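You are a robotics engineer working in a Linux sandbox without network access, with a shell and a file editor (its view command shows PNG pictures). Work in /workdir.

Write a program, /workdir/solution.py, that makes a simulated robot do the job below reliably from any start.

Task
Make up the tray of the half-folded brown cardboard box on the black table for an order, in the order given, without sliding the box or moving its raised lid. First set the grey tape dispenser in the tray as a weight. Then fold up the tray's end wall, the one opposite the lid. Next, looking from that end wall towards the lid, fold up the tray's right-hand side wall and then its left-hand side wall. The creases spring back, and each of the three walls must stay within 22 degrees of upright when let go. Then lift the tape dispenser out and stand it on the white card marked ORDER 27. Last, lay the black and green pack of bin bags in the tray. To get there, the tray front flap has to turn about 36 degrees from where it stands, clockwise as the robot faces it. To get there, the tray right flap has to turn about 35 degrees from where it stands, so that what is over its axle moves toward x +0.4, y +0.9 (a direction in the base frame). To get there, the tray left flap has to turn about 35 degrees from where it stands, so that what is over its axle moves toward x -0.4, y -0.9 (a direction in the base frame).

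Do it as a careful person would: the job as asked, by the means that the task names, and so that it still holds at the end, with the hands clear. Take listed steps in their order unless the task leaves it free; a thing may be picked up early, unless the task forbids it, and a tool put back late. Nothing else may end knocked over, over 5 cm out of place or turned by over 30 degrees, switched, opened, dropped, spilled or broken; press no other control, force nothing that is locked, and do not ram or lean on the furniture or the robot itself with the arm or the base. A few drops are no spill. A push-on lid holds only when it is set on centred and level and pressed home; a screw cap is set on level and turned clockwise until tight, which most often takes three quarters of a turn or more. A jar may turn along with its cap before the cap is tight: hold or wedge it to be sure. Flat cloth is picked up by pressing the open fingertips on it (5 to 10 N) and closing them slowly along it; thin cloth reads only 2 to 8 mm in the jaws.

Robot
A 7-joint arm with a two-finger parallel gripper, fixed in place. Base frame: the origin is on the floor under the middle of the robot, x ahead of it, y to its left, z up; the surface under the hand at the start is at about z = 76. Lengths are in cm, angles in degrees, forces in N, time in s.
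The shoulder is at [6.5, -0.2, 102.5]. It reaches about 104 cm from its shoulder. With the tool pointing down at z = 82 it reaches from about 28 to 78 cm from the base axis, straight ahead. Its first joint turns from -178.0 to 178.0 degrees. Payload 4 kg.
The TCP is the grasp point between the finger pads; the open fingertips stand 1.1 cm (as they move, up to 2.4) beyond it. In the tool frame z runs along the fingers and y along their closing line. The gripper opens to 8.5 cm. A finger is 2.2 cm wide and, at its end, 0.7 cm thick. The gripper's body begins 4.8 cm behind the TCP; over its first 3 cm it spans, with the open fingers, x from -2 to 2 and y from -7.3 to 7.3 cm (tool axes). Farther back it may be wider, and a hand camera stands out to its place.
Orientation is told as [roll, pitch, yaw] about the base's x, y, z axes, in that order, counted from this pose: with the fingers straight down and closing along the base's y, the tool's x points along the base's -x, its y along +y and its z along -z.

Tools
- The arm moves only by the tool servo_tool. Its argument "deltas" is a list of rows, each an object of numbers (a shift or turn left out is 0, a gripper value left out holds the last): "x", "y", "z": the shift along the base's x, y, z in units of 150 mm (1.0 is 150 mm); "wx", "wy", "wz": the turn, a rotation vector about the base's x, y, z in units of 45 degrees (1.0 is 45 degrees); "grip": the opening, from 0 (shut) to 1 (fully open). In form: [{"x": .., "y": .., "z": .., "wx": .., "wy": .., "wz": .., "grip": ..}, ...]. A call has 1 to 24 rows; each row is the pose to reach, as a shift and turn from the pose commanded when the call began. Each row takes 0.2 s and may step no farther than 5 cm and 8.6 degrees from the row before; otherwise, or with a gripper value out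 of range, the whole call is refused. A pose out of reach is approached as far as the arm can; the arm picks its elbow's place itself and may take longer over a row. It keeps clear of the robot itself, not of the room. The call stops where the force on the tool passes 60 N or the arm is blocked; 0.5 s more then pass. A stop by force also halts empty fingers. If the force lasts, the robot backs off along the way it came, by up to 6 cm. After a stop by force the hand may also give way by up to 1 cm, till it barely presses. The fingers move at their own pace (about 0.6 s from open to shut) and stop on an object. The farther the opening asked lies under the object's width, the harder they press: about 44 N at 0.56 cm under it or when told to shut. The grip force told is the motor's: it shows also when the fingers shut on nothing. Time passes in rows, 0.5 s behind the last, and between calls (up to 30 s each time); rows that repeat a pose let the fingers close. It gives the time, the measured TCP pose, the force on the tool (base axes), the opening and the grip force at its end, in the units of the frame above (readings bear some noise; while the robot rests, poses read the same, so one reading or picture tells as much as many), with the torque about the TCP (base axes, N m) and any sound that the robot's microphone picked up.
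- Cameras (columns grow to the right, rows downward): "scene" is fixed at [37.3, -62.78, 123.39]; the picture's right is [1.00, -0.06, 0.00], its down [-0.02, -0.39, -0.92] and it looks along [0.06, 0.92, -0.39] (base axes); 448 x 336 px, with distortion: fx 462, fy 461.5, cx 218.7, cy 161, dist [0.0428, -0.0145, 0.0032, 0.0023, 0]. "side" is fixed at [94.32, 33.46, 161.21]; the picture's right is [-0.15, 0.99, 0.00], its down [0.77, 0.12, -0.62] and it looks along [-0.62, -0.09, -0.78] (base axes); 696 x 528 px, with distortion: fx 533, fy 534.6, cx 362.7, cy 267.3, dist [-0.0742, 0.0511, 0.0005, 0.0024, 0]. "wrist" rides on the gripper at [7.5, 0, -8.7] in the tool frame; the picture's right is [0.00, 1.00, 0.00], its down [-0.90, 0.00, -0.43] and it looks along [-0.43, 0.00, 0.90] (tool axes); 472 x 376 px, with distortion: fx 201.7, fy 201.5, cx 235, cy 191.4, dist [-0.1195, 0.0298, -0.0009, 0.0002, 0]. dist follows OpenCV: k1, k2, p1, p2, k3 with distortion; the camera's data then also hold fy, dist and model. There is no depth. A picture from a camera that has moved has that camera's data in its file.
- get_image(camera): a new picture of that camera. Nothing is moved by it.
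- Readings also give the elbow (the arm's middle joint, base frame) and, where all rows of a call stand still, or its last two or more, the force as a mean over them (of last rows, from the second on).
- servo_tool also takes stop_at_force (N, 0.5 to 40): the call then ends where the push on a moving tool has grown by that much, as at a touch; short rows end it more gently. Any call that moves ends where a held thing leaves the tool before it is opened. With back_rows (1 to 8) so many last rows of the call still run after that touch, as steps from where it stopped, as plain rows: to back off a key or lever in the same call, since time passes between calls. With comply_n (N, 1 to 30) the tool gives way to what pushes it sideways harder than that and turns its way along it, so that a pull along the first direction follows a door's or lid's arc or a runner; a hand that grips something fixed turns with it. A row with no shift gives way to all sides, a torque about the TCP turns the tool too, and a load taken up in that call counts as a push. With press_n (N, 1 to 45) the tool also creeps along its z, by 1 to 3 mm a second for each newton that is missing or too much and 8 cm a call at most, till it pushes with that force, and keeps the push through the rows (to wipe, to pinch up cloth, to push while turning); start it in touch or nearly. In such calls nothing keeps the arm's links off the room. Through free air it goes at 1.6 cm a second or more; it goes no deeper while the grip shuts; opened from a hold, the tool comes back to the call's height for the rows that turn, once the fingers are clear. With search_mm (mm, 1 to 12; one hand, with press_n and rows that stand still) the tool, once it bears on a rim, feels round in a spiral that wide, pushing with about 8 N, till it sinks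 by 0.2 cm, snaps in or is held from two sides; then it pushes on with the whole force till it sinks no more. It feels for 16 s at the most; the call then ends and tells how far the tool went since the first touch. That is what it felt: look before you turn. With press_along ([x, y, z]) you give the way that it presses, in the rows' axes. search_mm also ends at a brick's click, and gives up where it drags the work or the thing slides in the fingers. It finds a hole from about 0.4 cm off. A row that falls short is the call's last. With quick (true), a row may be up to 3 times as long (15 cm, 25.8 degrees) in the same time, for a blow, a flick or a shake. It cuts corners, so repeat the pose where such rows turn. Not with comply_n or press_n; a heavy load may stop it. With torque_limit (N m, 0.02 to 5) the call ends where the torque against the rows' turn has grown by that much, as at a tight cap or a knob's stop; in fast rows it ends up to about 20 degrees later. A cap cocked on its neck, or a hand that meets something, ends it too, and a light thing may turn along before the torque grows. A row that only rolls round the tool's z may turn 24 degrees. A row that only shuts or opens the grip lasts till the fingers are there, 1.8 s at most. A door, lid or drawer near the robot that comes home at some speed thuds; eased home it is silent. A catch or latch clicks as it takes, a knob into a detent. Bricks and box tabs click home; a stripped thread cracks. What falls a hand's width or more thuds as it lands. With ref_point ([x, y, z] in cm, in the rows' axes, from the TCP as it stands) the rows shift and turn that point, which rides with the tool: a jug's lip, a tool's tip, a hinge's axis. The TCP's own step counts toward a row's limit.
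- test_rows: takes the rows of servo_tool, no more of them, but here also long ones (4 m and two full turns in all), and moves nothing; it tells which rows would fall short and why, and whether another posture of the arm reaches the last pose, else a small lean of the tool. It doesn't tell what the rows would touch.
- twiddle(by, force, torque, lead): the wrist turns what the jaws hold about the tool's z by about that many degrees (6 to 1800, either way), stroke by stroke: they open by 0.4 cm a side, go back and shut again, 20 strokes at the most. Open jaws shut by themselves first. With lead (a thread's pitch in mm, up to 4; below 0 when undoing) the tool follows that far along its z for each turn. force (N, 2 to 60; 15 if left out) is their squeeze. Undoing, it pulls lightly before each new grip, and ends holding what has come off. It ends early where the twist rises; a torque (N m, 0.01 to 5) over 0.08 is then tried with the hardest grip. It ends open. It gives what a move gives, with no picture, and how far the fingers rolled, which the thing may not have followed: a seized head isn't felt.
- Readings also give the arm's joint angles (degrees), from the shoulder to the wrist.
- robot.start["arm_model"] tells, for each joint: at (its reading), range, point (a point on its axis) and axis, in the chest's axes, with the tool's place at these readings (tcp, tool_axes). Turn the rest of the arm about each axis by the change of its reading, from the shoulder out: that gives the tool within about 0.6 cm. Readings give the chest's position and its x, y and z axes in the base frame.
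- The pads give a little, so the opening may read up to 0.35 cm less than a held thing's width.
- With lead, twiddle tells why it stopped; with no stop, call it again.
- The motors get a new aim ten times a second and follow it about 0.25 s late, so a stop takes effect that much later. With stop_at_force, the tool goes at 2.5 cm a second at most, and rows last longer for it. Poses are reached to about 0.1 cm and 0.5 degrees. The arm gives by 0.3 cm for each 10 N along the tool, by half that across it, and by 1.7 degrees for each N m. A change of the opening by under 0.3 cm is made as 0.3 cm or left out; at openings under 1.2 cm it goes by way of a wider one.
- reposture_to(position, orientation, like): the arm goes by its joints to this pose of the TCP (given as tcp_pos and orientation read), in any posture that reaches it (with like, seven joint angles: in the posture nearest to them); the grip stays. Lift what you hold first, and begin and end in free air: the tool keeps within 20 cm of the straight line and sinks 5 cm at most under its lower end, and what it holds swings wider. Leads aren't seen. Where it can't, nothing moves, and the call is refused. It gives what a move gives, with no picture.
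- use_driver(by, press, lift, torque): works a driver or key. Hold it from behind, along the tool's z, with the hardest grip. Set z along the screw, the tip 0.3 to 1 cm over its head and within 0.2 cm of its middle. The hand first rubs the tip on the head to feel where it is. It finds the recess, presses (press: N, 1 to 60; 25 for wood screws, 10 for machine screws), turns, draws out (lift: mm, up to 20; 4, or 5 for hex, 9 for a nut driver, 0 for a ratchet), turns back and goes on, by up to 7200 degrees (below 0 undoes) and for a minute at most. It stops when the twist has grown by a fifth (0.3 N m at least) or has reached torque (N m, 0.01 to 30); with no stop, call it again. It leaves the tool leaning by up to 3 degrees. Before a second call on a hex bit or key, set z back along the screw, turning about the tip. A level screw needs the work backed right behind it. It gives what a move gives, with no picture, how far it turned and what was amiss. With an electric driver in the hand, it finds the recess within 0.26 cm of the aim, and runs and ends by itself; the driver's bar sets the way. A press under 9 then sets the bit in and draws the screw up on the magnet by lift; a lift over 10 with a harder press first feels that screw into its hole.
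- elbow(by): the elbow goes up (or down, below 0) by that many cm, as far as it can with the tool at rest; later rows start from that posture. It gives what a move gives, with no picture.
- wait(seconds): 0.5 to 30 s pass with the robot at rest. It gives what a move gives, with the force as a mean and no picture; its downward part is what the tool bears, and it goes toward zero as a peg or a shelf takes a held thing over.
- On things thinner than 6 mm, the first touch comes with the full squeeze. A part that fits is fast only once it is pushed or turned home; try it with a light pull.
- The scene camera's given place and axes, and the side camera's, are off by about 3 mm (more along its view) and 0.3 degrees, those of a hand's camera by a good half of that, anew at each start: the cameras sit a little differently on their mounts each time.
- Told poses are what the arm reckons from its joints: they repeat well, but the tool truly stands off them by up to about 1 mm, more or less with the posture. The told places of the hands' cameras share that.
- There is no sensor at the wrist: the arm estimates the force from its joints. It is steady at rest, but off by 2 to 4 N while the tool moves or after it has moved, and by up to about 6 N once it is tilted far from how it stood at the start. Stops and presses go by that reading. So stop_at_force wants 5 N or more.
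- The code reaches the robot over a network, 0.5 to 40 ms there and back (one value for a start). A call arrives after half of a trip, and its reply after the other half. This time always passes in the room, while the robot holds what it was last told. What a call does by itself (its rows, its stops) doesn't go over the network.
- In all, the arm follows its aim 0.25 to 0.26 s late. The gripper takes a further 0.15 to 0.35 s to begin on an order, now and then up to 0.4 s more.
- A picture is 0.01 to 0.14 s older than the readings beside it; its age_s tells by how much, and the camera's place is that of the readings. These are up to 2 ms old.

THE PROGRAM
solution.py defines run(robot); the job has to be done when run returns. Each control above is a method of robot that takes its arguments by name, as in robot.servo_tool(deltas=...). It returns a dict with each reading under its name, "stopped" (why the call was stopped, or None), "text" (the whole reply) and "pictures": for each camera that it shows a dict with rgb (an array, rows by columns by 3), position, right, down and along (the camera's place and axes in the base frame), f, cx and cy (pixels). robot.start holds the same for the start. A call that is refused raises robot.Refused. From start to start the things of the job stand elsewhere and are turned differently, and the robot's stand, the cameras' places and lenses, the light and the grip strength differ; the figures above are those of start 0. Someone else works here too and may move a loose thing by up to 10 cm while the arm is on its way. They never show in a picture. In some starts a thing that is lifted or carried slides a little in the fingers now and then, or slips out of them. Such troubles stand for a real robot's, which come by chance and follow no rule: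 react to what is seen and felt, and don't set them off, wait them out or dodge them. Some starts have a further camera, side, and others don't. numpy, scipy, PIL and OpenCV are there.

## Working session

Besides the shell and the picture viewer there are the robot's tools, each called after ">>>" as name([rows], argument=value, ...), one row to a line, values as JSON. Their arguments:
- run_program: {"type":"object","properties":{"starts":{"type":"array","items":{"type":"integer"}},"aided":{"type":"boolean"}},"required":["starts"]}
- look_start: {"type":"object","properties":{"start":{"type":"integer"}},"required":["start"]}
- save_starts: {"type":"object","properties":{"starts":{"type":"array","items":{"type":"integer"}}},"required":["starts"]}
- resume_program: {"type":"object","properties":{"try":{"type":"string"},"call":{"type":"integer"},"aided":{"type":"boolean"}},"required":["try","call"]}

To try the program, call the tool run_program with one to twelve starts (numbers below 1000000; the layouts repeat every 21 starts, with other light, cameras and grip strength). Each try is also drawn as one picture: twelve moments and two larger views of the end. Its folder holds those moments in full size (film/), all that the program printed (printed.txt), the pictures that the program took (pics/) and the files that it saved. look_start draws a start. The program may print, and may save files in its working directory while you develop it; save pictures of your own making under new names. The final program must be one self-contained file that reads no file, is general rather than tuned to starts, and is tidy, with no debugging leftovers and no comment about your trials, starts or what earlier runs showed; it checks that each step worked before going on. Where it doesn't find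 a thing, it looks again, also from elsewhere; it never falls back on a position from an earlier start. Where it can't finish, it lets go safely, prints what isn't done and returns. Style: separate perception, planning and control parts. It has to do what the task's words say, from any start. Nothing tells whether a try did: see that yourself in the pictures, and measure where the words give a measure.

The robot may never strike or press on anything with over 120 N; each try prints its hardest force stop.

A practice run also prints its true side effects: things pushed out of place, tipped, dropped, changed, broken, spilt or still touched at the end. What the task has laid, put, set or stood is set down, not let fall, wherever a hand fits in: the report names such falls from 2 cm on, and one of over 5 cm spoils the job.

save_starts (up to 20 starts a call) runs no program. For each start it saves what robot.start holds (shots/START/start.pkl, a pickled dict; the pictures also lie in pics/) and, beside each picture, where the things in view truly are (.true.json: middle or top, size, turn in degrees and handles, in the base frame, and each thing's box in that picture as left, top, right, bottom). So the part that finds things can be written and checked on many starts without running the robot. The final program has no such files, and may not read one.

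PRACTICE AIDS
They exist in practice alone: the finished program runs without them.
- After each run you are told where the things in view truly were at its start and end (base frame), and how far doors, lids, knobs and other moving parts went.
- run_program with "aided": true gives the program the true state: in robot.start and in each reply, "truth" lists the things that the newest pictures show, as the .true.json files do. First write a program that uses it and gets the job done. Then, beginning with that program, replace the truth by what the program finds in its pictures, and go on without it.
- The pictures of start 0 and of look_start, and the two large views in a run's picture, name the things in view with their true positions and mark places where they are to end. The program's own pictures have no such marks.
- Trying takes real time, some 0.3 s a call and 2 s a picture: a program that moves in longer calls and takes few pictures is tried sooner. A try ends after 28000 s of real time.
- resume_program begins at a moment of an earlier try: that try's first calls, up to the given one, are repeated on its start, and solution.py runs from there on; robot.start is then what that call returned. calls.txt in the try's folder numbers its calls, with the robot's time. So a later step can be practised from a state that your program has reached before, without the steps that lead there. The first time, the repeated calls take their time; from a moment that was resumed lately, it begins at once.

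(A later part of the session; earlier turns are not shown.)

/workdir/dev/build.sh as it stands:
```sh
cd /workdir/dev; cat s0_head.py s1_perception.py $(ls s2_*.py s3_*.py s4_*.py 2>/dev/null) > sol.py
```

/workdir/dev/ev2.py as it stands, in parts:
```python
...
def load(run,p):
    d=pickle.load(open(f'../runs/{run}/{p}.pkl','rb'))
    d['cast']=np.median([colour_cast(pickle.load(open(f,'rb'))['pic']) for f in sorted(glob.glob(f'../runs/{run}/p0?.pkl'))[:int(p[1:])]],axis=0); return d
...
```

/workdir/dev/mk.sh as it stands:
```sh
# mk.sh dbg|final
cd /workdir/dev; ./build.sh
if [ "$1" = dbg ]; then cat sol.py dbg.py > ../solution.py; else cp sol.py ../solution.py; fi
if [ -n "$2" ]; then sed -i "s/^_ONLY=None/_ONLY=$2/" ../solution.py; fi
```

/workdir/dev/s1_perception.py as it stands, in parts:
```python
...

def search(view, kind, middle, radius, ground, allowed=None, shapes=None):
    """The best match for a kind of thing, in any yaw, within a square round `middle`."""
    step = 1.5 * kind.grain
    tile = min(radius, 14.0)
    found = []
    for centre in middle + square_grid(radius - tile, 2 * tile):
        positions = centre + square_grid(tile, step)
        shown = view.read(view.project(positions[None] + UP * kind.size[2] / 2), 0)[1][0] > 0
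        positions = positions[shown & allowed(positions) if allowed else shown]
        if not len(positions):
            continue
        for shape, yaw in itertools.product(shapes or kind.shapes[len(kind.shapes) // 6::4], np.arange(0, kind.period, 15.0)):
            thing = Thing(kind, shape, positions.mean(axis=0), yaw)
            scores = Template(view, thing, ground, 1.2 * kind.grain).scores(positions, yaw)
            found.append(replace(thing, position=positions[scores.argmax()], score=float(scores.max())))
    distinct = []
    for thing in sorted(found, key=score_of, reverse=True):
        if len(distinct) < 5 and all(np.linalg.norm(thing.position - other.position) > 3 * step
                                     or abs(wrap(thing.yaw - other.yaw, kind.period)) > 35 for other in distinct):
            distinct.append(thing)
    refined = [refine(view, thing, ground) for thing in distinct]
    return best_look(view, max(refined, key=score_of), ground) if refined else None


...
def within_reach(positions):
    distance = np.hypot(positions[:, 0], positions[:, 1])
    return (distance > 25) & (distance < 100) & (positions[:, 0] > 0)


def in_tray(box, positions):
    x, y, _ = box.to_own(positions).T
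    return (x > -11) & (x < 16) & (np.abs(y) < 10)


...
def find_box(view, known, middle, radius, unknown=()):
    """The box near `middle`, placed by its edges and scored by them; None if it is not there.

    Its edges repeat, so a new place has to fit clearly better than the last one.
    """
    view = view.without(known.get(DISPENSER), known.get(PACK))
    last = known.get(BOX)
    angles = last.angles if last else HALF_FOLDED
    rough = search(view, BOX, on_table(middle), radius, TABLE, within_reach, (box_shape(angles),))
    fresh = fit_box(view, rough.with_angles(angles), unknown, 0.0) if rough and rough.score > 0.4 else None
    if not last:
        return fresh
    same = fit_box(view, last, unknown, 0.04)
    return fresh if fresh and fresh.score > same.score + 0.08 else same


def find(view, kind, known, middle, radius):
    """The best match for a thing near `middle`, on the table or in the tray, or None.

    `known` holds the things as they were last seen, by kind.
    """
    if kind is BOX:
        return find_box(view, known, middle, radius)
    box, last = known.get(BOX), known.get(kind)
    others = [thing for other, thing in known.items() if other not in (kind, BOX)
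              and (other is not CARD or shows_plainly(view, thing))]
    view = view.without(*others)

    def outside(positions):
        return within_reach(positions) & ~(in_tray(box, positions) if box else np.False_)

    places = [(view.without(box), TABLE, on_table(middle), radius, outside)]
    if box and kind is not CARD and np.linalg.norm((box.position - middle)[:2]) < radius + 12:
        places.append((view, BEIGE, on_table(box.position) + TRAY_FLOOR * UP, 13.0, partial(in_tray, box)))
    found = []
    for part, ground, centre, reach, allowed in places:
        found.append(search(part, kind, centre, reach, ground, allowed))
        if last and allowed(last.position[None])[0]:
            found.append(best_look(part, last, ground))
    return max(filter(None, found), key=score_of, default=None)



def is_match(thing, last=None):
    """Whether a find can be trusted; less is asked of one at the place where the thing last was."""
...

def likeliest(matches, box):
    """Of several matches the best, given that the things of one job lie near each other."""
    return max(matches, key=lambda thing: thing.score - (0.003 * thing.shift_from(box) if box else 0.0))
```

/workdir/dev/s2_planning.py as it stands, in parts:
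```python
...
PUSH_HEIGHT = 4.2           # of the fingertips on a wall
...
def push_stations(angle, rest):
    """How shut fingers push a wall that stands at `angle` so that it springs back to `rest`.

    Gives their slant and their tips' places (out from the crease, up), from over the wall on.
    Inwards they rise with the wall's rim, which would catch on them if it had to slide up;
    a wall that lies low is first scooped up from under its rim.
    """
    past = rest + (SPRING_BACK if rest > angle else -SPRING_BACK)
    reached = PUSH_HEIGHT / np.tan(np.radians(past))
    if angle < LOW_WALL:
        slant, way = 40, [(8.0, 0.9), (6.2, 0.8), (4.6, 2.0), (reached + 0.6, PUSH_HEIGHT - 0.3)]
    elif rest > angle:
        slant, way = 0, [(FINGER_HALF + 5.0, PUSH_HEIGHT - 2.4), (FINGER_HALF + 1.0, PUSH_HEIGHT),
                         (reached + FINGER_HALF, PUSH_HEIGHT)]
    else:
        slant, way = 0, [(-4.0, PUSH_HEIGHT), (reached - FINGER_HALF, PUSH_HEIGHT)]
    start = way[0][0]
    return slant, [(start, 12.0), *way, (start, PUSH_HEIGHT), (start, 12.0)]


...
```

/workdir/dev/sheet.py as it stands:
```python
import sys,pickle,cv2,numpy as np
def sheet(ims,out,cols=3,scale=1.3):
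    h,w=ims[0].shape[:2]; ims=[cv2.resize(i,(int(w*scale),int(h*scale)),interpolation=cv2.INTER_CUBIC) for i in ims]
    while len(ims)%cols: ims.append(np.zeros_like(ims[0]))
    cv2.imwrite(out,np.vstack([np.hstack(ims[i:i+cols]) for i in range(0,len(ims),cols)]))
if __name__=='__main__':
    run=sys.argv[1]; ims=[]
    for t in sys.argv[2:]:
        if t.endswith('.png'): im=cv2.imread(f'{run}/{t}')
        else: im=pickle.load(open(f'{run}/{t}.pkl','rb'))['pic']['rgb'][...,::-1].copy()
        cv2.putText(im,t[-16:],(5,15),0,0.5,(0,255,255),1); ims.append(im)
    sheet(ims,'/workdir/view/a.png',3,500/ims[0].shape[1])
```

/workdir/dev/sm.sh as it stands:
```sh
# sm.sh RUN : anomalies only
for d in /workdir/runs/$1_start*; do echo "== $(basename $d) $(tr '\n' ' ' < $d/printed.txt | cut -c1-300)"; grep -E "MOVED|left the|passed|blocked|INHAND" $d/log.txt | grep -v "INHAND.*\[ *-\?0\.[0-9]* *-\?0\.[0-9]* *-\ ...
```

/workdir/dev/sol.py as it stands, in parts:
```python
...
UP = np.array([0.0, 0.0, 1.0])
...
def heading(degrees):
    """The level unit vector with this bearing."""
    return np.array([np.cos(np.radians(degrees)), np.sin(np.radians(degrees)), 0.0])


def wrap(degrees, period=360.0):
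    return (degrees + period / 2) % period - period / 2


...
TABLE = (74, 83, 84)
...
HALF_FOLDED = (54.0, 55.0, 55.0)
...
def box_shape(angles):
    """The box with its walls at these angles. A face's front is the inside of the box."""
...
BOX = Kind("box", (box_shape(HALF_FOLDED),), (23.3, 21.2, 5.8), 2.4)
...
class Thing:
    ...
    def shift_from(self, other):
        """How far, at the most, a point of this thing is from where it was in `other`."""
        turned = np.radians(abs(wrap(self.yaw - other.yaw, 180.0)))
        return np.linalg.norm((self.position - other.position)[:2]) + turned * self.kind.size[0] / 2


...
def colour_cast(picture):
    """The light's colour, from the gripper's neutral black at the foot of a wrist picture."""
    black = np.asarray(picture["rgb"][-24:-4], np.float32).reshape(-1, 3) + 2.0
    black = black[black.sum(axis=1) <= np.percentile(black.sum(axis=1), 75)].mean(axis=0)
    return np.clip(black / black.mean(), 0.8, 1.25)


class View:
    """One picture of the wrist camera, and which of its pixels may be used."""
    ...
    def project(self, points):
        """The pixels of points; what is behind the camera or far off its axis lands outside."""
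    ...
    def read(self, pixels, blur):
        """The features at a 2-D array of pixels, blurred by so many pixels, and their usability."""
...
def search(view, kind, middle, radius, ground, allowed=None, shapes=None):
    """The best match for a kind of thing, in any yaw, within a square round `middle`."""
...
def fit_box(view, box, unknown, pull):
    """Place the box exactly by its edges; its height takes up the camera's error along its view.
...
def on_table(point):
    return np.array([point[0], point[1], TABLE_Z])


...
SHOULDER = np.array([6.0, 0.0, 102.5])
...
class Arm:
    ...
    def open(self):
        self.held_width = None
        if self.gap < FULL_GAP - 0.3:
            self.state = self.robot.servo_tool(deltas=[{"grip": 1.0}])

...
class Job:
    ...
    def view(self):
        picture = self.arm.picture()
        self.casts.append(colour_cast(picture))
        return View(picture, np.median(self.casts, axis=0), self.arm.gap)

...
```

```bash
cd /workdir; cut -c1-175 runs/019_start28/log.txt
```

```text
[274.7 #1]   mv [43.8, 39.8, 114.0, -78.7, 0.0, -7.6] 4.0  j [56, 41, 25, 30, -10, 114, 60]
[279.2 #3]   mv [27.0, 36.4, 114.0, -120.0, 0.0, 20.0] 4.0  j [62, 0, 2, 93, 0, 67, 1]
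[281.2 #5]   mv [44.1, 17.7, 114.0, -155.0, 0.0, 20.0] 4.0  j [43, 0, 18, 93, 0, 68, 0]
[283.3 #7]   mv [47.4, -7.3, 114.0, -190.0, 0.0, 20.0] 4.0  j [24, -1, 34, 94, 1, 67, 0]
[283.3 #8] p03 box 0.53 err -70.4 25.8 -24 h 38 0.9s
[283.3 #8] p03 box 0.39 err -0.4 -0.9 -4 h 38 1.3s
[283.3 #8] p03 box 0.53 err -0.3 -0.6 -1 h 38 1.2s
[283.3 #8] p03 order car 0.76 err 0.2 0.2 -1 h 38 0.5s
[283.3 #8] p03 order car 0.81 err 0.2 -0.0 0 h 38 0.7s
[283.3 #8] p03 order car 0.36 err -39.7 47.5 51 h 38 0.6s
[283.3 #8] p03 tape disp 0.60 err -0.2 -0.3 -1 h 38 2.6s
[283.3 #8] p03 tape disp 0.61 err -0.4 -0.2 -1 h 38 2.0s
[283.3 #8] p03 tape disp 0.56 err 20.5 -7.0 39 h 38 2.1s
[283.3 #8] p03 pack of b 0.76 err 0.4 0.3 0 roll 15 tilt 2 h 38 3.9s
[283.3 #8] p03 pack of b 0.57 err 0.2 -0.1 -2 roll -15 tilt 2 h 38 3.4s
[283.3 #8] p03 pack of b 0.30 err -32.8 -35.1 -85 roll -30 tilt 2 h 38 3.8s
[310.7 #9]   mv [29.5, 45.2, 101.2, -260.7, 0.0, -8.0] 4.0  j [63, 24, 6, 82, -8, 68, -136]
[310.7 #10] p04 order car 0.81 err -0.3 0.1 -1 h 25 0.2s
[313.3 #11]   mv [44.6, 39.0, 93.2, -259.2, 0.0, 0.0] 4.0  j [50, 38, 9, 74, -6, 68, -120]
[313.3 #12] p05 tape disp 0.61 err -0.2 -0.1 -1 h 17 0.7s
[318.8 #13]   mv [44.8, 38.8, 85.2, -258.8, 0.0, 0.0] 0.5 8.0 j [50, 43, 9, 81, -7, 57, -118]
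[318.8 #14] p06 tape disp 0.63 err -0.2 -0.1 -1 h 9 0.6s
[320.2 #15]   mv [44.8, 38.8, 85.2, -258.8, 0.0, 0.0] 0.5 8.0 j [50, 43, 9, 80, -7, 57, -118]
[323.4 #16]   mv [44.8, 38.8, 79.0, -258.8, 0.0, 0.0] 0.5 8.0 j [49, 48, 8, 84, -8, 49, -117]
[323.4 #17] p07 tape disp 0.65 err 0.0 -0.1 0 h 3 0.7s
[327.8 #19] INHAND tape d [-0.1 -0.   0.7] tilt 1 gap 5.8 at [44.7 38.6 88.6]
[327.8 #19]   mv [44.8, 38.8, 88.0, -258.8, 0.0, 0.0] 1.5  j [50, 41, 10, 79, -7, 61, -118]
[329.6 #20]   mv [28.7, 50.9, 88.2, -222.4, 0.0, 0.0] 4.0  j [66, 42, 1, 76, -1, 62, -108]
[329.6 #21] p08 order car 0.36 err -0.0 19.0 -10 h 12 0.3s
[334.4 #22] stop stopped in row 20: the force on the tool changed by as much as was ask [28.71, 50.9, 79.26] F [-2.4, -0.1, -4.3]
[334.4 #22]   mv [28.7, 50.9, 78.2, -222.4, 0.0, 0.0] 0.5 6.0 j [66, 49, 1, 81, -1, 51, -107]
[335.4 #23] stop stopped in row 2: the force on the tool changed by as much as was aske [28.76, 50.92, 79.27] F [-2.1, -0.3, -3.7]
[335.4 #23]   mv [28.7, 50.9, 78.2, -222.4, 0.0, 0.0] 0.5 6.0 j [67, 49, 1, 81, -1, 51, -108]
[338.2 #25]   mv [28.7, 50.9, 85.4, -222.4, 0.0, 0.0] 1.5  j [66, 43, 1, 79, -1, 58, -107]
[340.3 #26]   mv [28.7, 50.9, 93.4, -222.4, 0.0, 0.0] 2.5  j [67, 39, 2, 72, -1, 70, -108]
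[342.2 #27]   mv [29.6, 44.8, 101.2, -262.4, 0.0, -8.0] 4.0  j [66, 24, 10, 83, -10, 67, -136]
[342.2 #28] p09 tape disp 0.74 err 0.0 0.2 -1 h 25 0.7s
[342.2 #28] p09 order car 0.40 err 7.6 -8.2 83 h 25 0.3s
[346.4 #29]   mv [21.5, 52.3, 110.1, -208.9, -0.1, -0.5] 4.0  j [72, 34, -1, 49, 0, 97, -102]
[349.9 #30]   mv [13.5, 67.4, 107.9, -102.2, -0.0, 14.5] 4.0  j [78, 44, -19, 36, 16, 86, -12]
[351.3 #31] stop stopped in row 5: the force on the tool passed its limit at 77 N (the  [13.33, 70.31, 109.1] F [0.6, -2.7, 4.0]
[351.3 #31]   mv [13.5, 75.0, 96.7, -48.8, 0.0, 22.0] 4.0  j [73, 46, -26, 35, 14, 81, 10]
[352.9 #32]   mv [13.3, 70.3, 111.1, -81.2, -1.0, 20.8] 0.5 15.0 j [75, 46, -25, 31, 14, 84, 11]
[356.1 #33]   mv [27.0, 36.4, 114.0, -120.0, 0.0, 20.0] 4.0  j [43, 0, -17, 92, 0, 67, 0]
```

```bash
cd /workdir/dev; cat ev4.py | head -30; cat > ev6.py <<'E'
import sys,pickle,glob,numpy as np
from sol import *
for d in sys.argv[1:]:
    P=[pickle.load(open(f'{d}/p0{i}.pkl','rb')) for i in (1,2,3)]
    T=P[-1]['truth']['half-folded box']; cast=np.median([colour_cast(p['pic']) for p in P],axis=0); out=[]
    for p in P:
        v=View(p['pic'],cast,8.5); b=np.degrees(np.arctan2(p['tcp'][1],p['tcp'][0]-6))
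        r=search(v,BOX,on_table(SHOULDER+60*heading(b)),42.,TABLE,within_reach,(box_shape(HALF_FOLDED),))
        if not r: out.append('-'); continue
        f=fit_box(v,r,(),0.0); e=np.linalg.norm((f.position-T['centre'])[:2]); ok=e<3 and abs(wrap(f.yaw-T['yaw']))<10
        out.append('%s%.2f/%.2f'%(' ' if ok else '*',r.score,f.score))
    print(d[-12:],*out)
E
OMP_NUM_THREADS=1 python ev6.py ../runs/01[2-4]_* > /tmp/a.txt & OMP_NUM_THREADS=1 python ev6.py ../runs/01[5-9]_* > /tmp/b.txt; wait; cat /tmp/a.txt /tmp/b.txt; python sheet.py ../runs 019_start28/p01 019_start28/p02 019_start28/p03
```

```text
# evaluate find() for dispenser/pack/card on the logged pictures of the given runs, as the program would call it
from ev2 import *
import re
def known(d):
    out={}
    for k in (BOX,CARD,DISPENSER,PACK):
        if k.name in d['known']:
            p,y,a,i=d['known'][k.name]; t=Thing(k,k.shapes[min(i,len(k.shapes)-1)],p,y); out[k]=t.with_angles(a) if k is BOX else t
    return out
if __name__=='__main__':
  key=sys.argv[1]; kind=K[key][1]
  for run in sys.argv[2:]:
    out=[]; seen=set()
    for l in open(f'../runs/{run}/log.txt'):
        m=re.search(r'(p\d+) '+kind.name[:9]+r' (\S+) (err \S+ \S+ \S+)?.* h (\d+)',l)
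        if not m or m[1] in seen or int(m[1][1:])>52: continue
        seen.add(m[1])
        if int(m[4])>35:
            if m[1]!='p03': continue
            for p in ('p01','p02','p03'):
                d=load(run,p); v=view(d); t=true(d['truth'],key); kn={BOX:true(d['truth'],'box')} if key!='box' else {}
                b=np.degrees(np.arctan2(d['tcp'][1],d['tcp'][0]-6)); f=find(v,kind,kn,SHOULDER+60*heading(b),42.)
                out.append(f'{p} S '+(err(f,t) if f else 'none'))
            continue
        d=load(run,m[1]); v=view(d); t=true(d['truth'],key); kn=known(d)
        f=find(v,kind,kn,kn[kind].position,14.)
        out.append(f'{m[1]} h{m[4]} '+(err(f,t) if f else 'none'))
    print(run,' | '.join(out),flush=True)
s/012_start0  0.74/0.55  0.74/0.54  0.76/0.56
s/012_start1  0.83/0.53  0.78/0.51  0.74/0.53
/012_start13  0.74/0.56  0.70/0.56  0.73/0.59
s/012_start7  0.73/0.52  0.76/0.51  0.79/0.54
/013_start10  0.78/0.54  0.77/0.52  0.72/0.57
s/013_start2  0.78/0.53  0.80/0.52  0.83/0.51
s/013_start3  0.81/0.52  0.76/0.51  0.76/0.51
s/013_start6  0.76/0.51  0.73/0.49  0.74/0.51
s/013_start8  0.82/0.50  0.78/0.49  0.75/0.49
s/013_start9  0.78/0.54  0.74/0.53  0.73/0.51
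/014_start11  0.75/0.49  0.75/0.49  0.77/0.49
/014_start12  0.72/0.48  0.71/0.49  0.79/0.48
/014_start14  0.78/0.52  0.77/0.47  0.77/0.52
/014_start15  0.72/0.56  0.70/0.52  0.76/0.51
/014_start16  0.75/0.56  0.76/0.54  0.82/0.56
/014_start18  0.75/0.54  0.77/0.53  0.80/0.54
/014_start19  0.75/0.54  0.77/0.54  0.81/0.56
/014_start20  0.74/0.53  0.76/0.52  0.78/0.54
/015_start16  0.72/0.45  0.73/0.37  0.80/0.54
/016_start16  0.70/0.44  0.73/0.37  0.80/0.55
/017_start16  0.72/0.44  0.73/0.37  0.80/0.55
/018_start21  0.74/0.52  0.74/0.53  0.79/0.51
/018_start22  0.75/0.49  0.76/0.49  0.81/0.51
/018_start25  0.75/0.47  0.78/0.48  0.82/0.51
/018_start26  0.81/0.56  0.79/0.54  0.71/0.55
/018_start28 *0.70/0.50  0.70/0.49  0.75/0.53
/018_start34  0.74/0.58  0.73/0.55  0.76/0.56
/018_start37  0.81/0.53  0.77/0.52  0.76/0.53
/018_start38  0.64/0.54  0.69/0.55  0.79/0.48
/019_start28 *0.71/0.53  0.63/0.36  0.72/0.53
```

View /workdir/view/a.png

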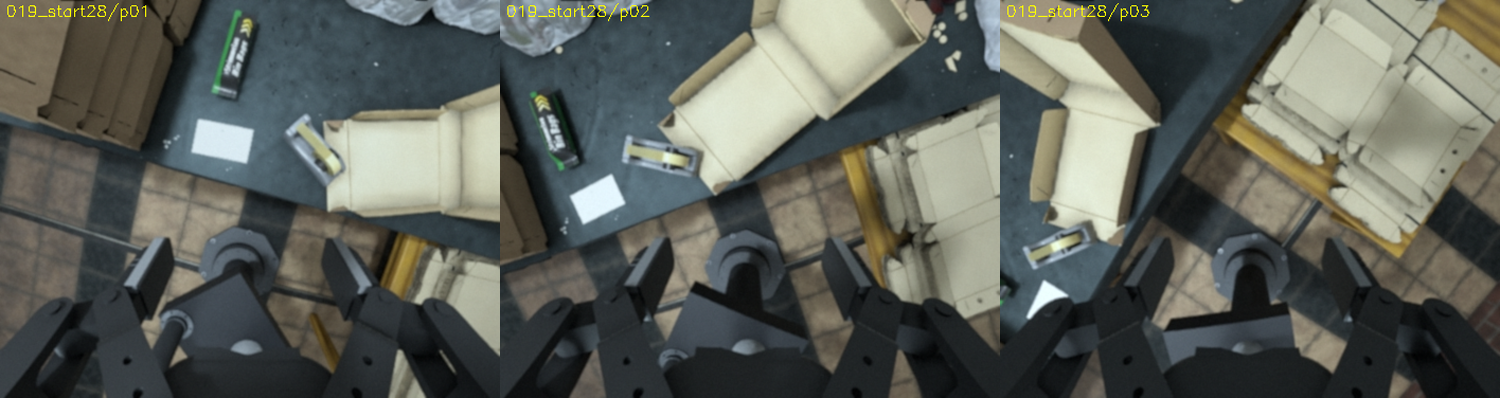

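```bash
cd /workdir/dev; cat > ev7.py <<'E'
import sys,pickle,glob,numpy as np
from sol import *
ring=np.array([7.5*heading(a) for a in range(0,360,45)])
R=[];S=[]
for d in sys.argv[1:]:
    for f in sorted(glob.glob(d+'/p*.pkl')):
        p=pickle.load(open(f,'rb')); T=p['truth'].get('half-folded box')
        if not T: continue
        v=View(p['pic'],colour_cast(p['pic']),p['gap'])
        for L,c in ((R,np.array([*T['centre'][:2],76.])),(S,np.array([*T['centre'][:2],76.])+(-53,53,0)),(S,np.array([*T['centre'][:2],76.])+(-45,60,0))):
            F,w=v.read(v.project(c+ring[None]),1.0); F,w=F[0],w[0]
            if w.sum()<5 or not v.read(v.project((c+3*UP)[None,None]),0)[1][0,0]: continue
            tot=np.exp(F[:,0]/0.2)-45; k=np.sort(tot*w)[-3]; L.append((k,k/np.percentile(v.rgb.sum(-1),98),np.median(F[w>0,1]),f[-20:]))
for L in (R,S):
    a=np.array([x[:3] for x in L]); print(len(a),np.percentile(a,[0,1,5,50,95,99,100],axis=0).round(2).T,sep='\n')
print(sorted(R)[:6]); print(sorted(S)[-4:])
E
python ev7.py ../runs/01[2-9]_*
```

```text
632
[[ 1.7119e+02  2.0514e+02  3.7219e+02  5.7006e+02  6.9337e+02  7.2658e+02
   7.4095e+02]
 [ 3.1000e-01  3.5000e-01  6.8000e-01  9.8000e-01  1.0100e+00  1.0200e+00
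   1.0600e+00]
 [-1.3000e-01 -9.0000e-02 -3.0000e-02  8.0000e-02  1.2000e-01  2.1000e-01
   2.3000e-01]]
191
[[1.4296e+02 1.5527e+02 1.6317e+02 1.9070e+02 2.3680e+02 2.6080e+02
  3.0857e+02]
 [2.6000e-01 2.6000e-01 2.9000e-01 3.3000e-01 3.6000e-01 4.2000e-01
  6.3000e-01]
 [1.8000e-01 1.8000e-01 1.9000e-01 2.2000e-01 2.4000e-01 2.5000e-01
  2.6000e-01]]
[(np.float32(171.19405), np.float32(0.30631748), np.float32(-0.06599057), '/014_start11/p08.pkl'), (np.float32(186.48825), np.float32(0.32050264), np.float32(-0.09138936), '/014_start19/p08.pkl'), (np.float32(197.48228), np.float32(0.31064704), np.float32(-0.08613041), '/014_start20/p08.pkl'), (np.float32(198.26772), np.float32(0.3431586), np.float32(-0.027523646), 's/012_start1/p08.pkl'), (np.float32(201.50067), np.float32(0.37177166), np.float32(-0.11670804), '/014_start16/p08.pkl'), (np.float32(204.13153), np.float32(0.35075456), np.float32(0.20688115), '/012_start13/p05.pkl')]
[(np.float32(247.8685), np.float32(0.33586517), np.float32(0.22151387), '/018_start26/p03.pkl'), (np.float32(259.7961), np.float32(0.35107583), np.float32(0.24779168), '/018_start26/p14.pkl'), (np.float32(269.79294), np.float32(0.36458504), np.float32(0.24816138), '/018_start26/p14.pkl'), (np.float32(308.5702), np.float32(0.6344091), np.float32(0.1938654), '/014_start16/p41.pkl')]
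```

```bash
cd /workdir/dev; python - <<'E'
p=open('s1_perception.py').read()
p=p.replace('''def in_tray(box, positions):''','''def may_be_tray(view, positions):
    """Which places are in reach and pale round about, like the tray's floor; a closed box is brown."""
    lightness = view.rgb.sum(axis=-1)
    ring = positions[:, None] + np.array([7.5 * heading(bearing) for bearing in range(0, 360, 45)])
    pale = cv2.remap(lightness, view.project(ring), None, cv2.INTER_NEAREST) > 0.6 * np.percentile(lightness, 98)
    return within_reach(positions) & (pale.sum(axis=1) >= 3)


def in_tray(box, positions):''')
p=p.replace("radius, TABLE, within_reach, (box_shape(angles),))","radius, TABLE, partial(may_be_tray, view), (box_shape(angles),))")
a=p.index('def likeliest')
p=p[:a]+'''def likeliest(matches, box):
    """The best of the matches from several views.

    It counts for a match that other views agree with it, and that it lies near the box of the job.
    """
    def merit(thing):
        agreeing = sum(thing.shift_from(other) < 4.0 for other in matches)
        return thing.score + 0.08 * agreeing - (0.003 * thing.shift_from(box) if box else 0.0)

    return max(matches, key=merit)
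'''
p=p.replace("default=None)\n\n\n\ndef is_match","default=None)\n\n\ndef is_match")
p=p.replace('''        for shape, yaw in itertools.product(shapes or kind.shapes[len(kind.shapes) // 6::4], np.arange(0, kind.period, 15.0)):
''','''        for shape, yaw in itertools.product(shapes, np.arange(0, kind.period, 15.0)):
''')
p=p.replace('''    tile = min(radius, 14.0)
    found = []''','''    tile = min(radius, 14.0)
    shapes = shapes or kind.shapes[len(kind.shapes) // 6::4]
    found = []''')
p=p.replace("def search(view, kind, middle, radius, ground, allowed=None, shapes=None):","def search(view, kind, middle, radius, ground, allowed, shapes=None):").replace("positions[shown & allowed(positions) if allowed else shown]","positions[shown & allowed(positions)]")
open('s1_perception.py','w').write(p)
E
./build.sh; sed -i 's/TABLE,within_reach,/TABLE,partial(may_be_tray,v),/' ev6.py; OMP_NUM_THREADS=1 python ev6.py ../runs/01[2-4]_* > /tmp/a.txt & OMP_NUM_THREADS=1 python ev6.py ../runs/01[5-9]_* > /tmp/b.txt; wait; cat /tmp/a.txt /tmp/b.txt | awk '{print $2,$3,$4}' | tr '\n' '|'; cd ..; bash dev/mk.sh dbg "[6,7,8,9]"
```

```text
0.74/0.55 0.74/0.54 0.76/0.55|0.83/0.53 0.78/0.51 0.74/0.53|0.74/0.56 0.70/0.56 0.73/0.59|0.73/0.52 0.76/0.51 0.79/0.54|0.79/0.54 0.77/0.52 0.72/0.57|0.79/0.53 0.80/0.52 0.82/0.51|0.80/0.52 0.76/0.51 0.75/0.52|0.76/0.51 0.73/0.49 0.75/0.50|0.82/0.50 0.78/0.49 0.75/0.49|0.78/0.54 0.74/0.53 0.73/0.51|0.75/0.49 0.75/0.49 0.77/0.49|0.74/0.48 0.71/0.49 0.79/0.48|0.79/0.52 0.77/0.47 0.77/0.52|0.73/0.56 0.70/0.52 0.75/0.51|0.75/0.56 0.76/0.54 0.82/0.56|0.75/0.54 0.77/0.53 0.80/0.54|0.76/0.54 0.77/0.54 0.81/0.56|0.74/0.53 0.76/0.52 0.78/0.54|0.72/0.45 0.73/0.37 0.80/0.54|0.70/0.44 0.73/0.37 0.80/0.55|0.72/0.44 0.73/0.37 0.78/0.55|0.75/0.52 0.74/0.53 0.79/0.51|0.75/0.49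 0.76/0.49 0.81/0.51|0.75/0.47 0.78/0.48 0.82/0.51|0.81/0.56 0.79/0.54 0.71/0.55|0.65/0.49 0.70/0.49 0.75/0.53|0.74/0.58 0.73/0.55 0.76/0.56|0.81/0.53 0.77/0.52 0.76/0.53|0.64/0.54 0.68/0.55 0.79/0.48|*0.57/0.37 0.63/0.36 0.72/0.53|
```

>>> resume_program(try="018_start28", call=118, aided=true)

```text
start 28: the program ran to its end; ended at 712 s after 207 calls; force stops 0; side effects: order card tipped; order card was pushed out of place; picture: runs/020_start28/film.png
truly, at the start (base frame, cm): tape dispenser middle [82.0, 2.9, 79.6], turned 45.0 degrees; half-folded box middle [62.2, 26.9, 76.1], turned -25.0 degrees; tray front flap middle [50.2, 32.5, 78.4], turned to 54.0 degrees (shut 90.0, open 0.0); tray right flap middle [56.6, 16.1, 78.4], turned to 55.0 degrees (shut 90.0, open 0.0); tray left flap middle [66.9, 38.2, 78.4], turned to 55.0 degrees (shut 90.0, open 0.0); order card middle [38.2, 45.3, 76.1], turned 45.0 degrees; roll of bin bags middle [40.4, 65.7, 78.6], turned 45.0 degrees; lid right corner tab middle [73.5, 9.6, 100.7], turned to 85.4 degrees (shut 85.0, open 0.0); lid right flap middle [72.3, 8.7, 88.5], turned to 73.0 degrees (shut 73.0, open 0.0); tray right corner tab middle [46.5, 22.6, 79.8], turned to 81.0 degrees (shut 90.0, open 0.0); lid front flap middle [78.9, 19.1, 100.0], turned to 74.0 degrees (shut 74.0, open 0.0); lid right back tab middle [70.3, 9.1, 77.6], turned to 87.7 degrees (shut 88.0, open 0.0); lid top flap middle [79.9, 18.6, 87.4], turned to 82.0 degrees (shut 82.0, open 0.0); lid back flap middle [75.6, 20.7, 76.1], turned to -0.0 degrees (shut 98.0, open 0.0); lid left corner tab middle [82.7, 29.4, 100.7], turned to 85.4 degrees (shut 85.0, open 0.0); lid left flap middle [82.6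, 30.9, 88.5], turned to 73.0 degrees (shut 73.0, open 0.0)
truly, at the end (base frame, cm): tape dispenser middle [61.6, 26.6, 79.8], turned -26.0 degrees; half-folded box middle [62.0, 27.0, 76.1], turned -25.0 degrees; tray front flap middle [49.0, 33.2, 76.8], turned to 15.6 degrees (shut 90.0, open 0.0); tray right flap middle [56.9, 17.4, 78.8], turned to 84.6 degrees (shut 90.0, open 0.0); tray left flap middle [66.1, 36.8, 78.9], turned to 90.4 degrees (shut 90.0, open 0.0); order card middle [28.3, 50.7, 76.1], turned 139.0 degrees; roll of bin bags middle [40.4, 65.7, 78.6], turned 45.0 degrees; lid right corner tab middle [73.2, 9.7, 100.7], turned to 85.4 degrees (shut 85.0, open 0.0); tray right corner tab middle [44.7, 24.5, 78.4], turned to 113.8 degrees (shut 90.0, open 0.0); lid front flap middle [78.6, 19.2, 100.0], turned to 74.0 degrees (shut 74.0, open 0.0); lid right flap middle [71.9, 8.8, 88.5], turned to 73.0 degrees (shut 73.0, open 0.0); lid left corner tab middle [82.5, 29.4, 100.7], turned to 85.4 degrees (shut 85.0, open 0.0); tray left corner tab middle [52.8, 41.8, 78.3], turned to 121.9 degrees (shut 90.0, open 0.0); lid top flap middle [79.7, 18.7, 87.4], turned to 82.0 degrees (shut 82.0, open 0.0)
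truly, parts that move: tray front flap turns from 90 (shut) to 0 (open) degrees: 54 at the start, -0.1 to 54 on the way, 15.6 at the end; tray right flap turns from 90 (shut) to 0 (open) degrees: 55 at the start, 55 to 84.7 on the way, 84.6 at the end; tray left flap turns from 90 (shut) to 0 (open) degrees: 55 at the start, 55 to 90.6 on the way, 90.4 at the end; lid right corner tab turns from 85 (shut) to 0 (open) degrees: 85.4 at the start, 85.4 to 85.4 on the way, 85.4 at the end; lid right flap turns from 73 (shut) to 0 (open) degrees: 73 at the start, 73 to 73 on the way, 73 at the end; tray right corner tab turns from 90 (shut) to 0 (open) degrees: 81 at the start, 81 to 113.9 on the way, 113.8 at the end; lid front flap turns from 74 (shut) to 0 (open) degrees: 74 at the start, 74 to 74 on the way, 74 at the end; lid right back tab turns from 88 (shut) to 0 (open) degrees: 87.7 at the start, 87.7 to 87.7 on the way, 87.7 at the end
Trying again: a wall has been knocked down.
Stopped, because the end wall does not stay upright.
Not done: stand the tape dispenser on the order card; lay the pack of bin bags in the tray; see that the pack lies the right way up; see that the walls are still up.
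```

```bash
cd /workdir; grep -n "WALL" runs/020_start28/log.txt | head -3; awk '/WALL/{n++} n==2' runs/020_start28/log.txt | cut -c1-175
```

```text
41:[348.9 #31] WALL (0,) [20.0, 87.5, 86.0] [15.3, 84.7, 90.5]
66:[387.6 #53] WALL (0,) [20.0, 86.5, 85.5] [15.6, 84.6, 90.4]
82:[427.6 #72] WALL (0, 0) [20.0, 86.5, 85.0] [15.6, 84.6, 90.4]
[387.6 #53] WALL (0,) [20.0, 86.5, 85.5] [15.6, 84.6, 90.4]
[392.5 #54]   mv [42.7, 36.0, 89.8, -116.6, 40.0, 0.0] 4.0  j [86, 41, 29, 96, 28, 50, -18]
[399.2 #56]   mv [42.7, 36.0, 78.7, -116.6, 40.0, 0.0] 0.5 8.0 flaps [15.6, 84.6, 90.4, 113.8, 121.9] at [-21.3   0.    2.7] [1.7, 1.4, -1.3]
[400.9 #57]   mv [44.3, 35.2, 78.6, -116.6, 40.0, 0.0] 1.0  flaps [15.6, 84.6, 90.4, 113.8, 121.9] at [-19.6   0.    2.6] [1.5, 1.7, -0.7]
[402.0 #58]   mv [45.7, 34.5, 79.8, -116.6, 40.0, 0.0] 1.0  flaps [15.6, 84.6, 90.4, 113.8, 121.9] at [-17.9  -0.1   3.7] [0.9, 0.3, -0.4]
[403.3 #59]   mv [47.9, 33.4, 81.7, -116.6, 40.0, 0.0] 1.0  flaps [15.6, 84.6, 90.4, 113.8, 121.9] at [-15.5  -0.1   5.7] [0.4, 0.8, -0.7]
[405.0 #60]   mv [42.7, 36.0, 82.0, -116.6, 40.0, 0.0] 1.0  flaps [15.6, 84.6, 90.4, 113.8, 121.9] at [-21.3  -0.1   5.9] [1.6, 0.7, -1.7]
[407.1 #61]   mv [42.7, 36.0, 89.8, -116.6, 40.0, 0.0] 1.0  flaps [15.6, 84.6, 90.4, 113.8, 121.9] at [-21.4   0.1  13.7] [-0.1, 1.3, 0.3]
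[410.6 #63]   mv [45.8, 34.5, 90.4, -116.6, 0.0, 0.0] 4.0  j [44, 36, 6, 82, -4, 62, 26]
[416.9 #65]   mv [45.8, 34.5, 80.2, -116.6, 0.0, 0.0] 0.5 8.0 flaps [15.6, 84.6, 90.4, 113.8, 121.9] at [-17.9  -0.1   4.1] [1.9, 0.8, 1.5]
[418.4 #66]   mv [49.4, 32.7, 82.6, -116.6, 0.0, 0.0] 1.0  flaps [15.6, 84.6, 90.4, 113.8, 121.9] at [-13.8  -0.2   6.5] [2.8, 0.4, 0.1]
[419.3 #67]   mv [51.0, 31.8, 82.6, -116.6, 0.0, 0.0] 1.0  flaps [15.6, 84.6, 90.4, 113.8, 121.9] at [-11.9  -0.2   6.5] [0.6, 1.2, 0.9]
[421.0 #68]   mv [45.8, 34.5, 82.6, -116.6, 0.0, 0.0] 1.0  flaps [15.6, 84.6, 90.4, 113.8, 121.9] at [-17.9  -0.1   6.6] [0.8, 0.9, 1.0]
[423.2 #69]   mv [45.8, 34.5, 90.4, -116.6, 0.0, 0.0] 1.0  flaps [15.6, 84.6, 90.4, 113.8, 121.9] at [-17.8  -0.1  14.3] [0.7, 0.2, -0.7]
[427.6 #71]   mv [60.6, 27.1, 97.7, -26.6, 0.0, 0.0] 4.0  j [20, 46, -16, 51, 11, 84, 121]
[427.6 #72] p18 box 0.42 err -0.2 -0.6 -0 h 22 1.2s
```

```bash
cd /workdir; python - <<'E'
p=open('dev/s2_planning.py').read()
p=p.replace("[(8.0, 0.9), (6.2, 0.8), (4.6, 2.0), (reached + 0.6, PUSH_HEIGHT - 0.3)]","[(8.0, 0.9), (4.6, 0.8), (3.8, 2.2), (reached + 0.5, PUSH_HEIGHT - 0.5)]")
open('dev/s2_planning.py','w').write(p)
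E
bash dev/mk.sh dbg "[6,7,8,9]"
```

```text
(no output)
```

>>> resume_program(try="018_start28", call=118, aided=true)

```text
start 28: the program ran to its end; ended at 582 s after 145 calls; force stops 0; side effects: order card tipped; order card was pushed out of place; picture: runs/021_start28/film.png
truly, at the start (base frame, cm): tape dispenser middle [82.0, 2.9, 79.6], turned 45.0 degrees; half-folded box middle [62.2, 26.9, 76.1], turned -25.0 degrees; tray front flap middle [50.2, 32.5, 78.4], turned to 54.0 degrees (shut 90.0, open 0.0); tray right flap middle [56.6, 16.1, 78.4], turned to 55.0 degrees (shut 90.0, open 0.0); tray left flap middle [66.9, 38.2, 78.4], turned to 55.0 degrees (shut 90.0, open 0.0); order card middle [38.2, 45.3, 76.1], turned 45.0 degrees; roll of bin bags middle [40.4, 65.7, 78.6], turned 45.0 degrees; lid right corner tab middle [73.5, 9.6, 100.7], turned to 85.4 degrees (shut 85.0, open 0.0); lid right flap middle [72.3, 8.7, 88.5], turned to 73.0 degrees (shut 73.0, open 0.0); tray right corner tab middle [46.5, 22.6, 79.8], turned to 81.0 degrees (shut 90.0, open 0.0); lid front flap middle [78.9, 19.1, 100.0], turned to 74.0 degrees (shut 74.0, open 0.0); lid right back tab middle [70.3, 9.1, 77.6], turned to 87.7 degrees (shut 88.0, open 0.0); lid top flap middle [79.9, 18.6, 87.4], turned to 82.0 degrees (shut 82.0, open 0.0); lid back flap middle [75.6, 20.7, 76.1], turned to -0.0 degrees (shut 98.0, open 0.0); lid left corner tab middle [82.7, 29.4, 100.7], turned to 85.4 degrees (shut 85.0, open 0.0); lid left flap middle [82.6, 30.9, 88.5], turned to 73.0 degrees (shut 73.0, open 0.0)
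truly, at the end (base frame, cm): tape dispenser middle [28.3, 50.5, 79.8], turned -40.0 degrees; half-folded box middle [61.9, 27.0, 76.1], turned -25.0 degrees; tray front flap middle [51.2, 32.0, 78.9], turned to 88.3 degrees (shut 90.0, open 0.0); tray right flap middle [56.8, 17.3, 78.8], turned to 84.2 degrees (shut 90.0, open 0.0); tray left flap middle [65.9, 36.8, 78.9], turned to 90.0 degrees (shut 90.0, open 0.0); order card middle [28.3, 50.9, 76.1], turned 139.0 degrees; roll of bin bags middle [62.2, 26.2, 78.8], turned -26.0 degrees; lid right corner tab middle [73.1, 9.6, 100.7], turned to 85.4 degrees (shut 85.0, open 0.0); tray right corner tab middle [48.4, 22.6, 79.6], turned to 113.4 degrees (shut 90.0, open 0.0); lid front flap middle [78.5, 19.1, 100.0], turned to 74.0 degrees (shut 74.0, open 0.0); lid right flap middle [71.9, 8.7, 88.5], turned to 73.0 degrees (shut 73.0, open 0.0); lid left corner tab middle [82.4, 29.3, 100.7], turned to 85.4 degrees (shut 85.0, open 0.0); tray left corner tab middle [56.5, 40.0, 79.6], turned to 121.6 degrees (shut 90.0, open 0.0); lid top flap middle [79.5, 18.6, 87.4], turned to 82.0 degrees (shut 82.0, open 0.0)
truly, parts that move: tray front flap turns from 90 (shut) to 0 (open) degrees: 54 at the start, -0 to 105.8 on the way, 88.3 at the end; tray right flap turns from 90 (shut) to 0 (open) degrees: 55 at the start, 55 to 84.7 on the way, 84.2 at the end; tray left flap turns from 90 (shut) to 0 (open) degrees: 55 at the start, 55 to 90.6 on the way, 90 at the end; lid right corner tab turns from 85 (shut) to 0 (open) degrees: 85.4 at the start, 85.4 to 85.4 on the way, 85.4 at the end; lid right flap turns from 73 (shut) to 0 (open) degrees: 73 at the start, 73 to 73 on the way, 73 at the end; tray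 right corner tab turns from 90 (shut) to 0 (open) degrees: 81 at the start, 81 to 113.9 on the way, 113.4 at the end; lid front flap turns from 74 (shut) to 0 (open) degrees: 74 at the start, 74 to 74 on the way, 74 at the end; lid right back tab turns from 88 (shut) to 0 (open) degrees: 87.7 at the start, 87.7 to 87.7 on the way, 87.7 at the end
Trying again: a wall has been knocked down.
Trying again: the thing slipped out of the fingers.
Done.
```

```bash
cd /workdir; awk '/WALL/{n++} n==2' runs/021_start28/log.txt | cut -c1-175; bash dev/sm.sh 021
```

```text
[389.9 #53] WALL (0,) [20.0, 87.5, 85.5] [15.5, 84.6, 90.4]
[394.5 #54]   mv [42.1, 35.6, 89.8, -115.2, 40.0, 0.0] 4.0  j [88, 40, 31, 99, 29, 47, -19]
[401.1 #56]   mv [42.1, 35.6, 78.7, -115.2, 40.0, 0.0] 0.5 8.0 flaps [15.5, 84.6, 90.4, 113.8, 122.0] at [-21.5  -0.5   2.7] [1.9, -0.2, 1.4]
[402.4 #57]   mv [45.1, 34.2, 78.6, -115.2, 40.0, 0.0] 1.0  flaps [17.9, 84.6, 90.4, 113.8, 121.9] at [-18.2  -0.6   2.6] [-0.1, -0.5, -0.3]
[403.3 #58] MOVED half-f [61.7 27.  76.1] -> [61.9 27.  76.1] -25.0 0 tcp [45.85, 33.87, 80.07]
[403.3 #58]   mv [45.9, 33.8, 80.0, -115.2, 40.0, 0.0] 1.0  flaps [35.4, 84.5, 90.4, 113.7, 121.9] at [-17.4  -0.6   4. ] [-1.4, 1.4, 0.5]
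[404.5 #59]   mv [47.4, 33.1, 81.5, -115.2, 40.0, 0.0] 1.0  flaps [63.3, 84.5, 90.3, 113.7, 121.9] at [-15.7  -0.6   5.5] [-0.8, 3.6, 0.2]
[406.2 #60]   mv [42.1, 35.6, 82.0, -115.2, 40.0, 0.0] 1.0  flaps [44.9, 84.5, 90.3, 113.7, 121.9] at [-21.5  -0.7   5.9] [0.9, -0.5, -0.3]
[408.3 #61]   mv [42.1, 35.6, 89.8, -115.2, 40.0, 0.0] 1.0  flaps [44.9, 84.5, 90.3, 113.7, 121.9] at [-21.6  -0.5  13.8] [-0.3, 2.2, -1.1]
[411.6 #63]   mv [45.2, 34.1, 90.4, -115.2, 0.0, 0.0] 4.0  j [45, 36, 6, 84, -4, 61, 27]
[417.8 #65]   mv [45.2, 34.1, 80.2, -115.2, 0.0, 0.0] 0.5 8.0 flaps [44.9, 84.5, 90.3, 113.7, 121.9] at [-18.1  -0.7   4.1] [2.2, 1.2, 2.5]
[419.4 #66]   mv [48.8, 32.4, 82.6, -115.2, 0.0, 0.0] 1.0  flaps [75.3, 84.4, 90.3, 113.6, 121.8] at [-14.1  -0.6   6.6] [-0.7, 1.3, 1.7]
[420.3 #67]   mv [50.5, 31.6, 82.6, -115.2, 0.0, 0.0] 1.0  flaps [97.4, 84.4, 90.2, 113.6, 121.8] at [-12.3  -0.6   6.5] [-1.3, 2.1, 1.5]
[422.0 #68]   mv [45.2, 34.1, 82.6, -115.2, 0.0, 0.0] 1.0  flaps [79.7, 84.4, 90.2, 113.6, 121.8] at [-18.1  -0.6   6.5] [-0.8, 2.1, -0.6]
[424.1 #69]   mv [45.2, 34.1, 90.4, -115.2, 0.0, 0.0] 1.0  flaps [79.7, 84.4, 90.2, 113.6, 121.8] at [-18.2  -0.6  14.3] [1.0, 0.6, -1.6]
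[428.8 #71]   mv [60.2, 27.1, 97.8, -25.2, 0.0, 0.0] 4.0  j [20, 45, -15, 52, 10, 83, 123]
[428.8 #72] p18 box 0.45 err -0.2 -0.6 -2 h 22 0.9s
== 021_start28 Trying again: a wall has been knocked down. Trying again: the thing slipped out of the fingers. Done. 
[328.4 #19] MOVED half-f [62.  27.  76.1] -> [61.7 27.  76.1] -25.0 0 tcp [41.77, 41.52, 87.89]
[403.3 #58] MOVED half-f [61.7 27.  76.1] -> [61.9 27.  76.1] -25.0 0 tcp [45.85, 33.87, 80.07]
[515.5 #115] INHAND roll o [-0.2 -0.4 -9.4] tilt 2 gap 2.44 at [40.3 66.2 78.6]
[515.5 #115] stop stopped in row 6: the held thing left the tool; the commanded pose is  [40.45, 65.75, 88.01] F [0.8, 1.8, -0.1]
[15.3, 84.7, 90.5] [15.5, 84.6, 90.4] [79.7, 84.4, 90.2] [88.5, 84.3, 90.1] [88.5, 84.3, 90.1] [88.3, 84.2, 90.0] 
```

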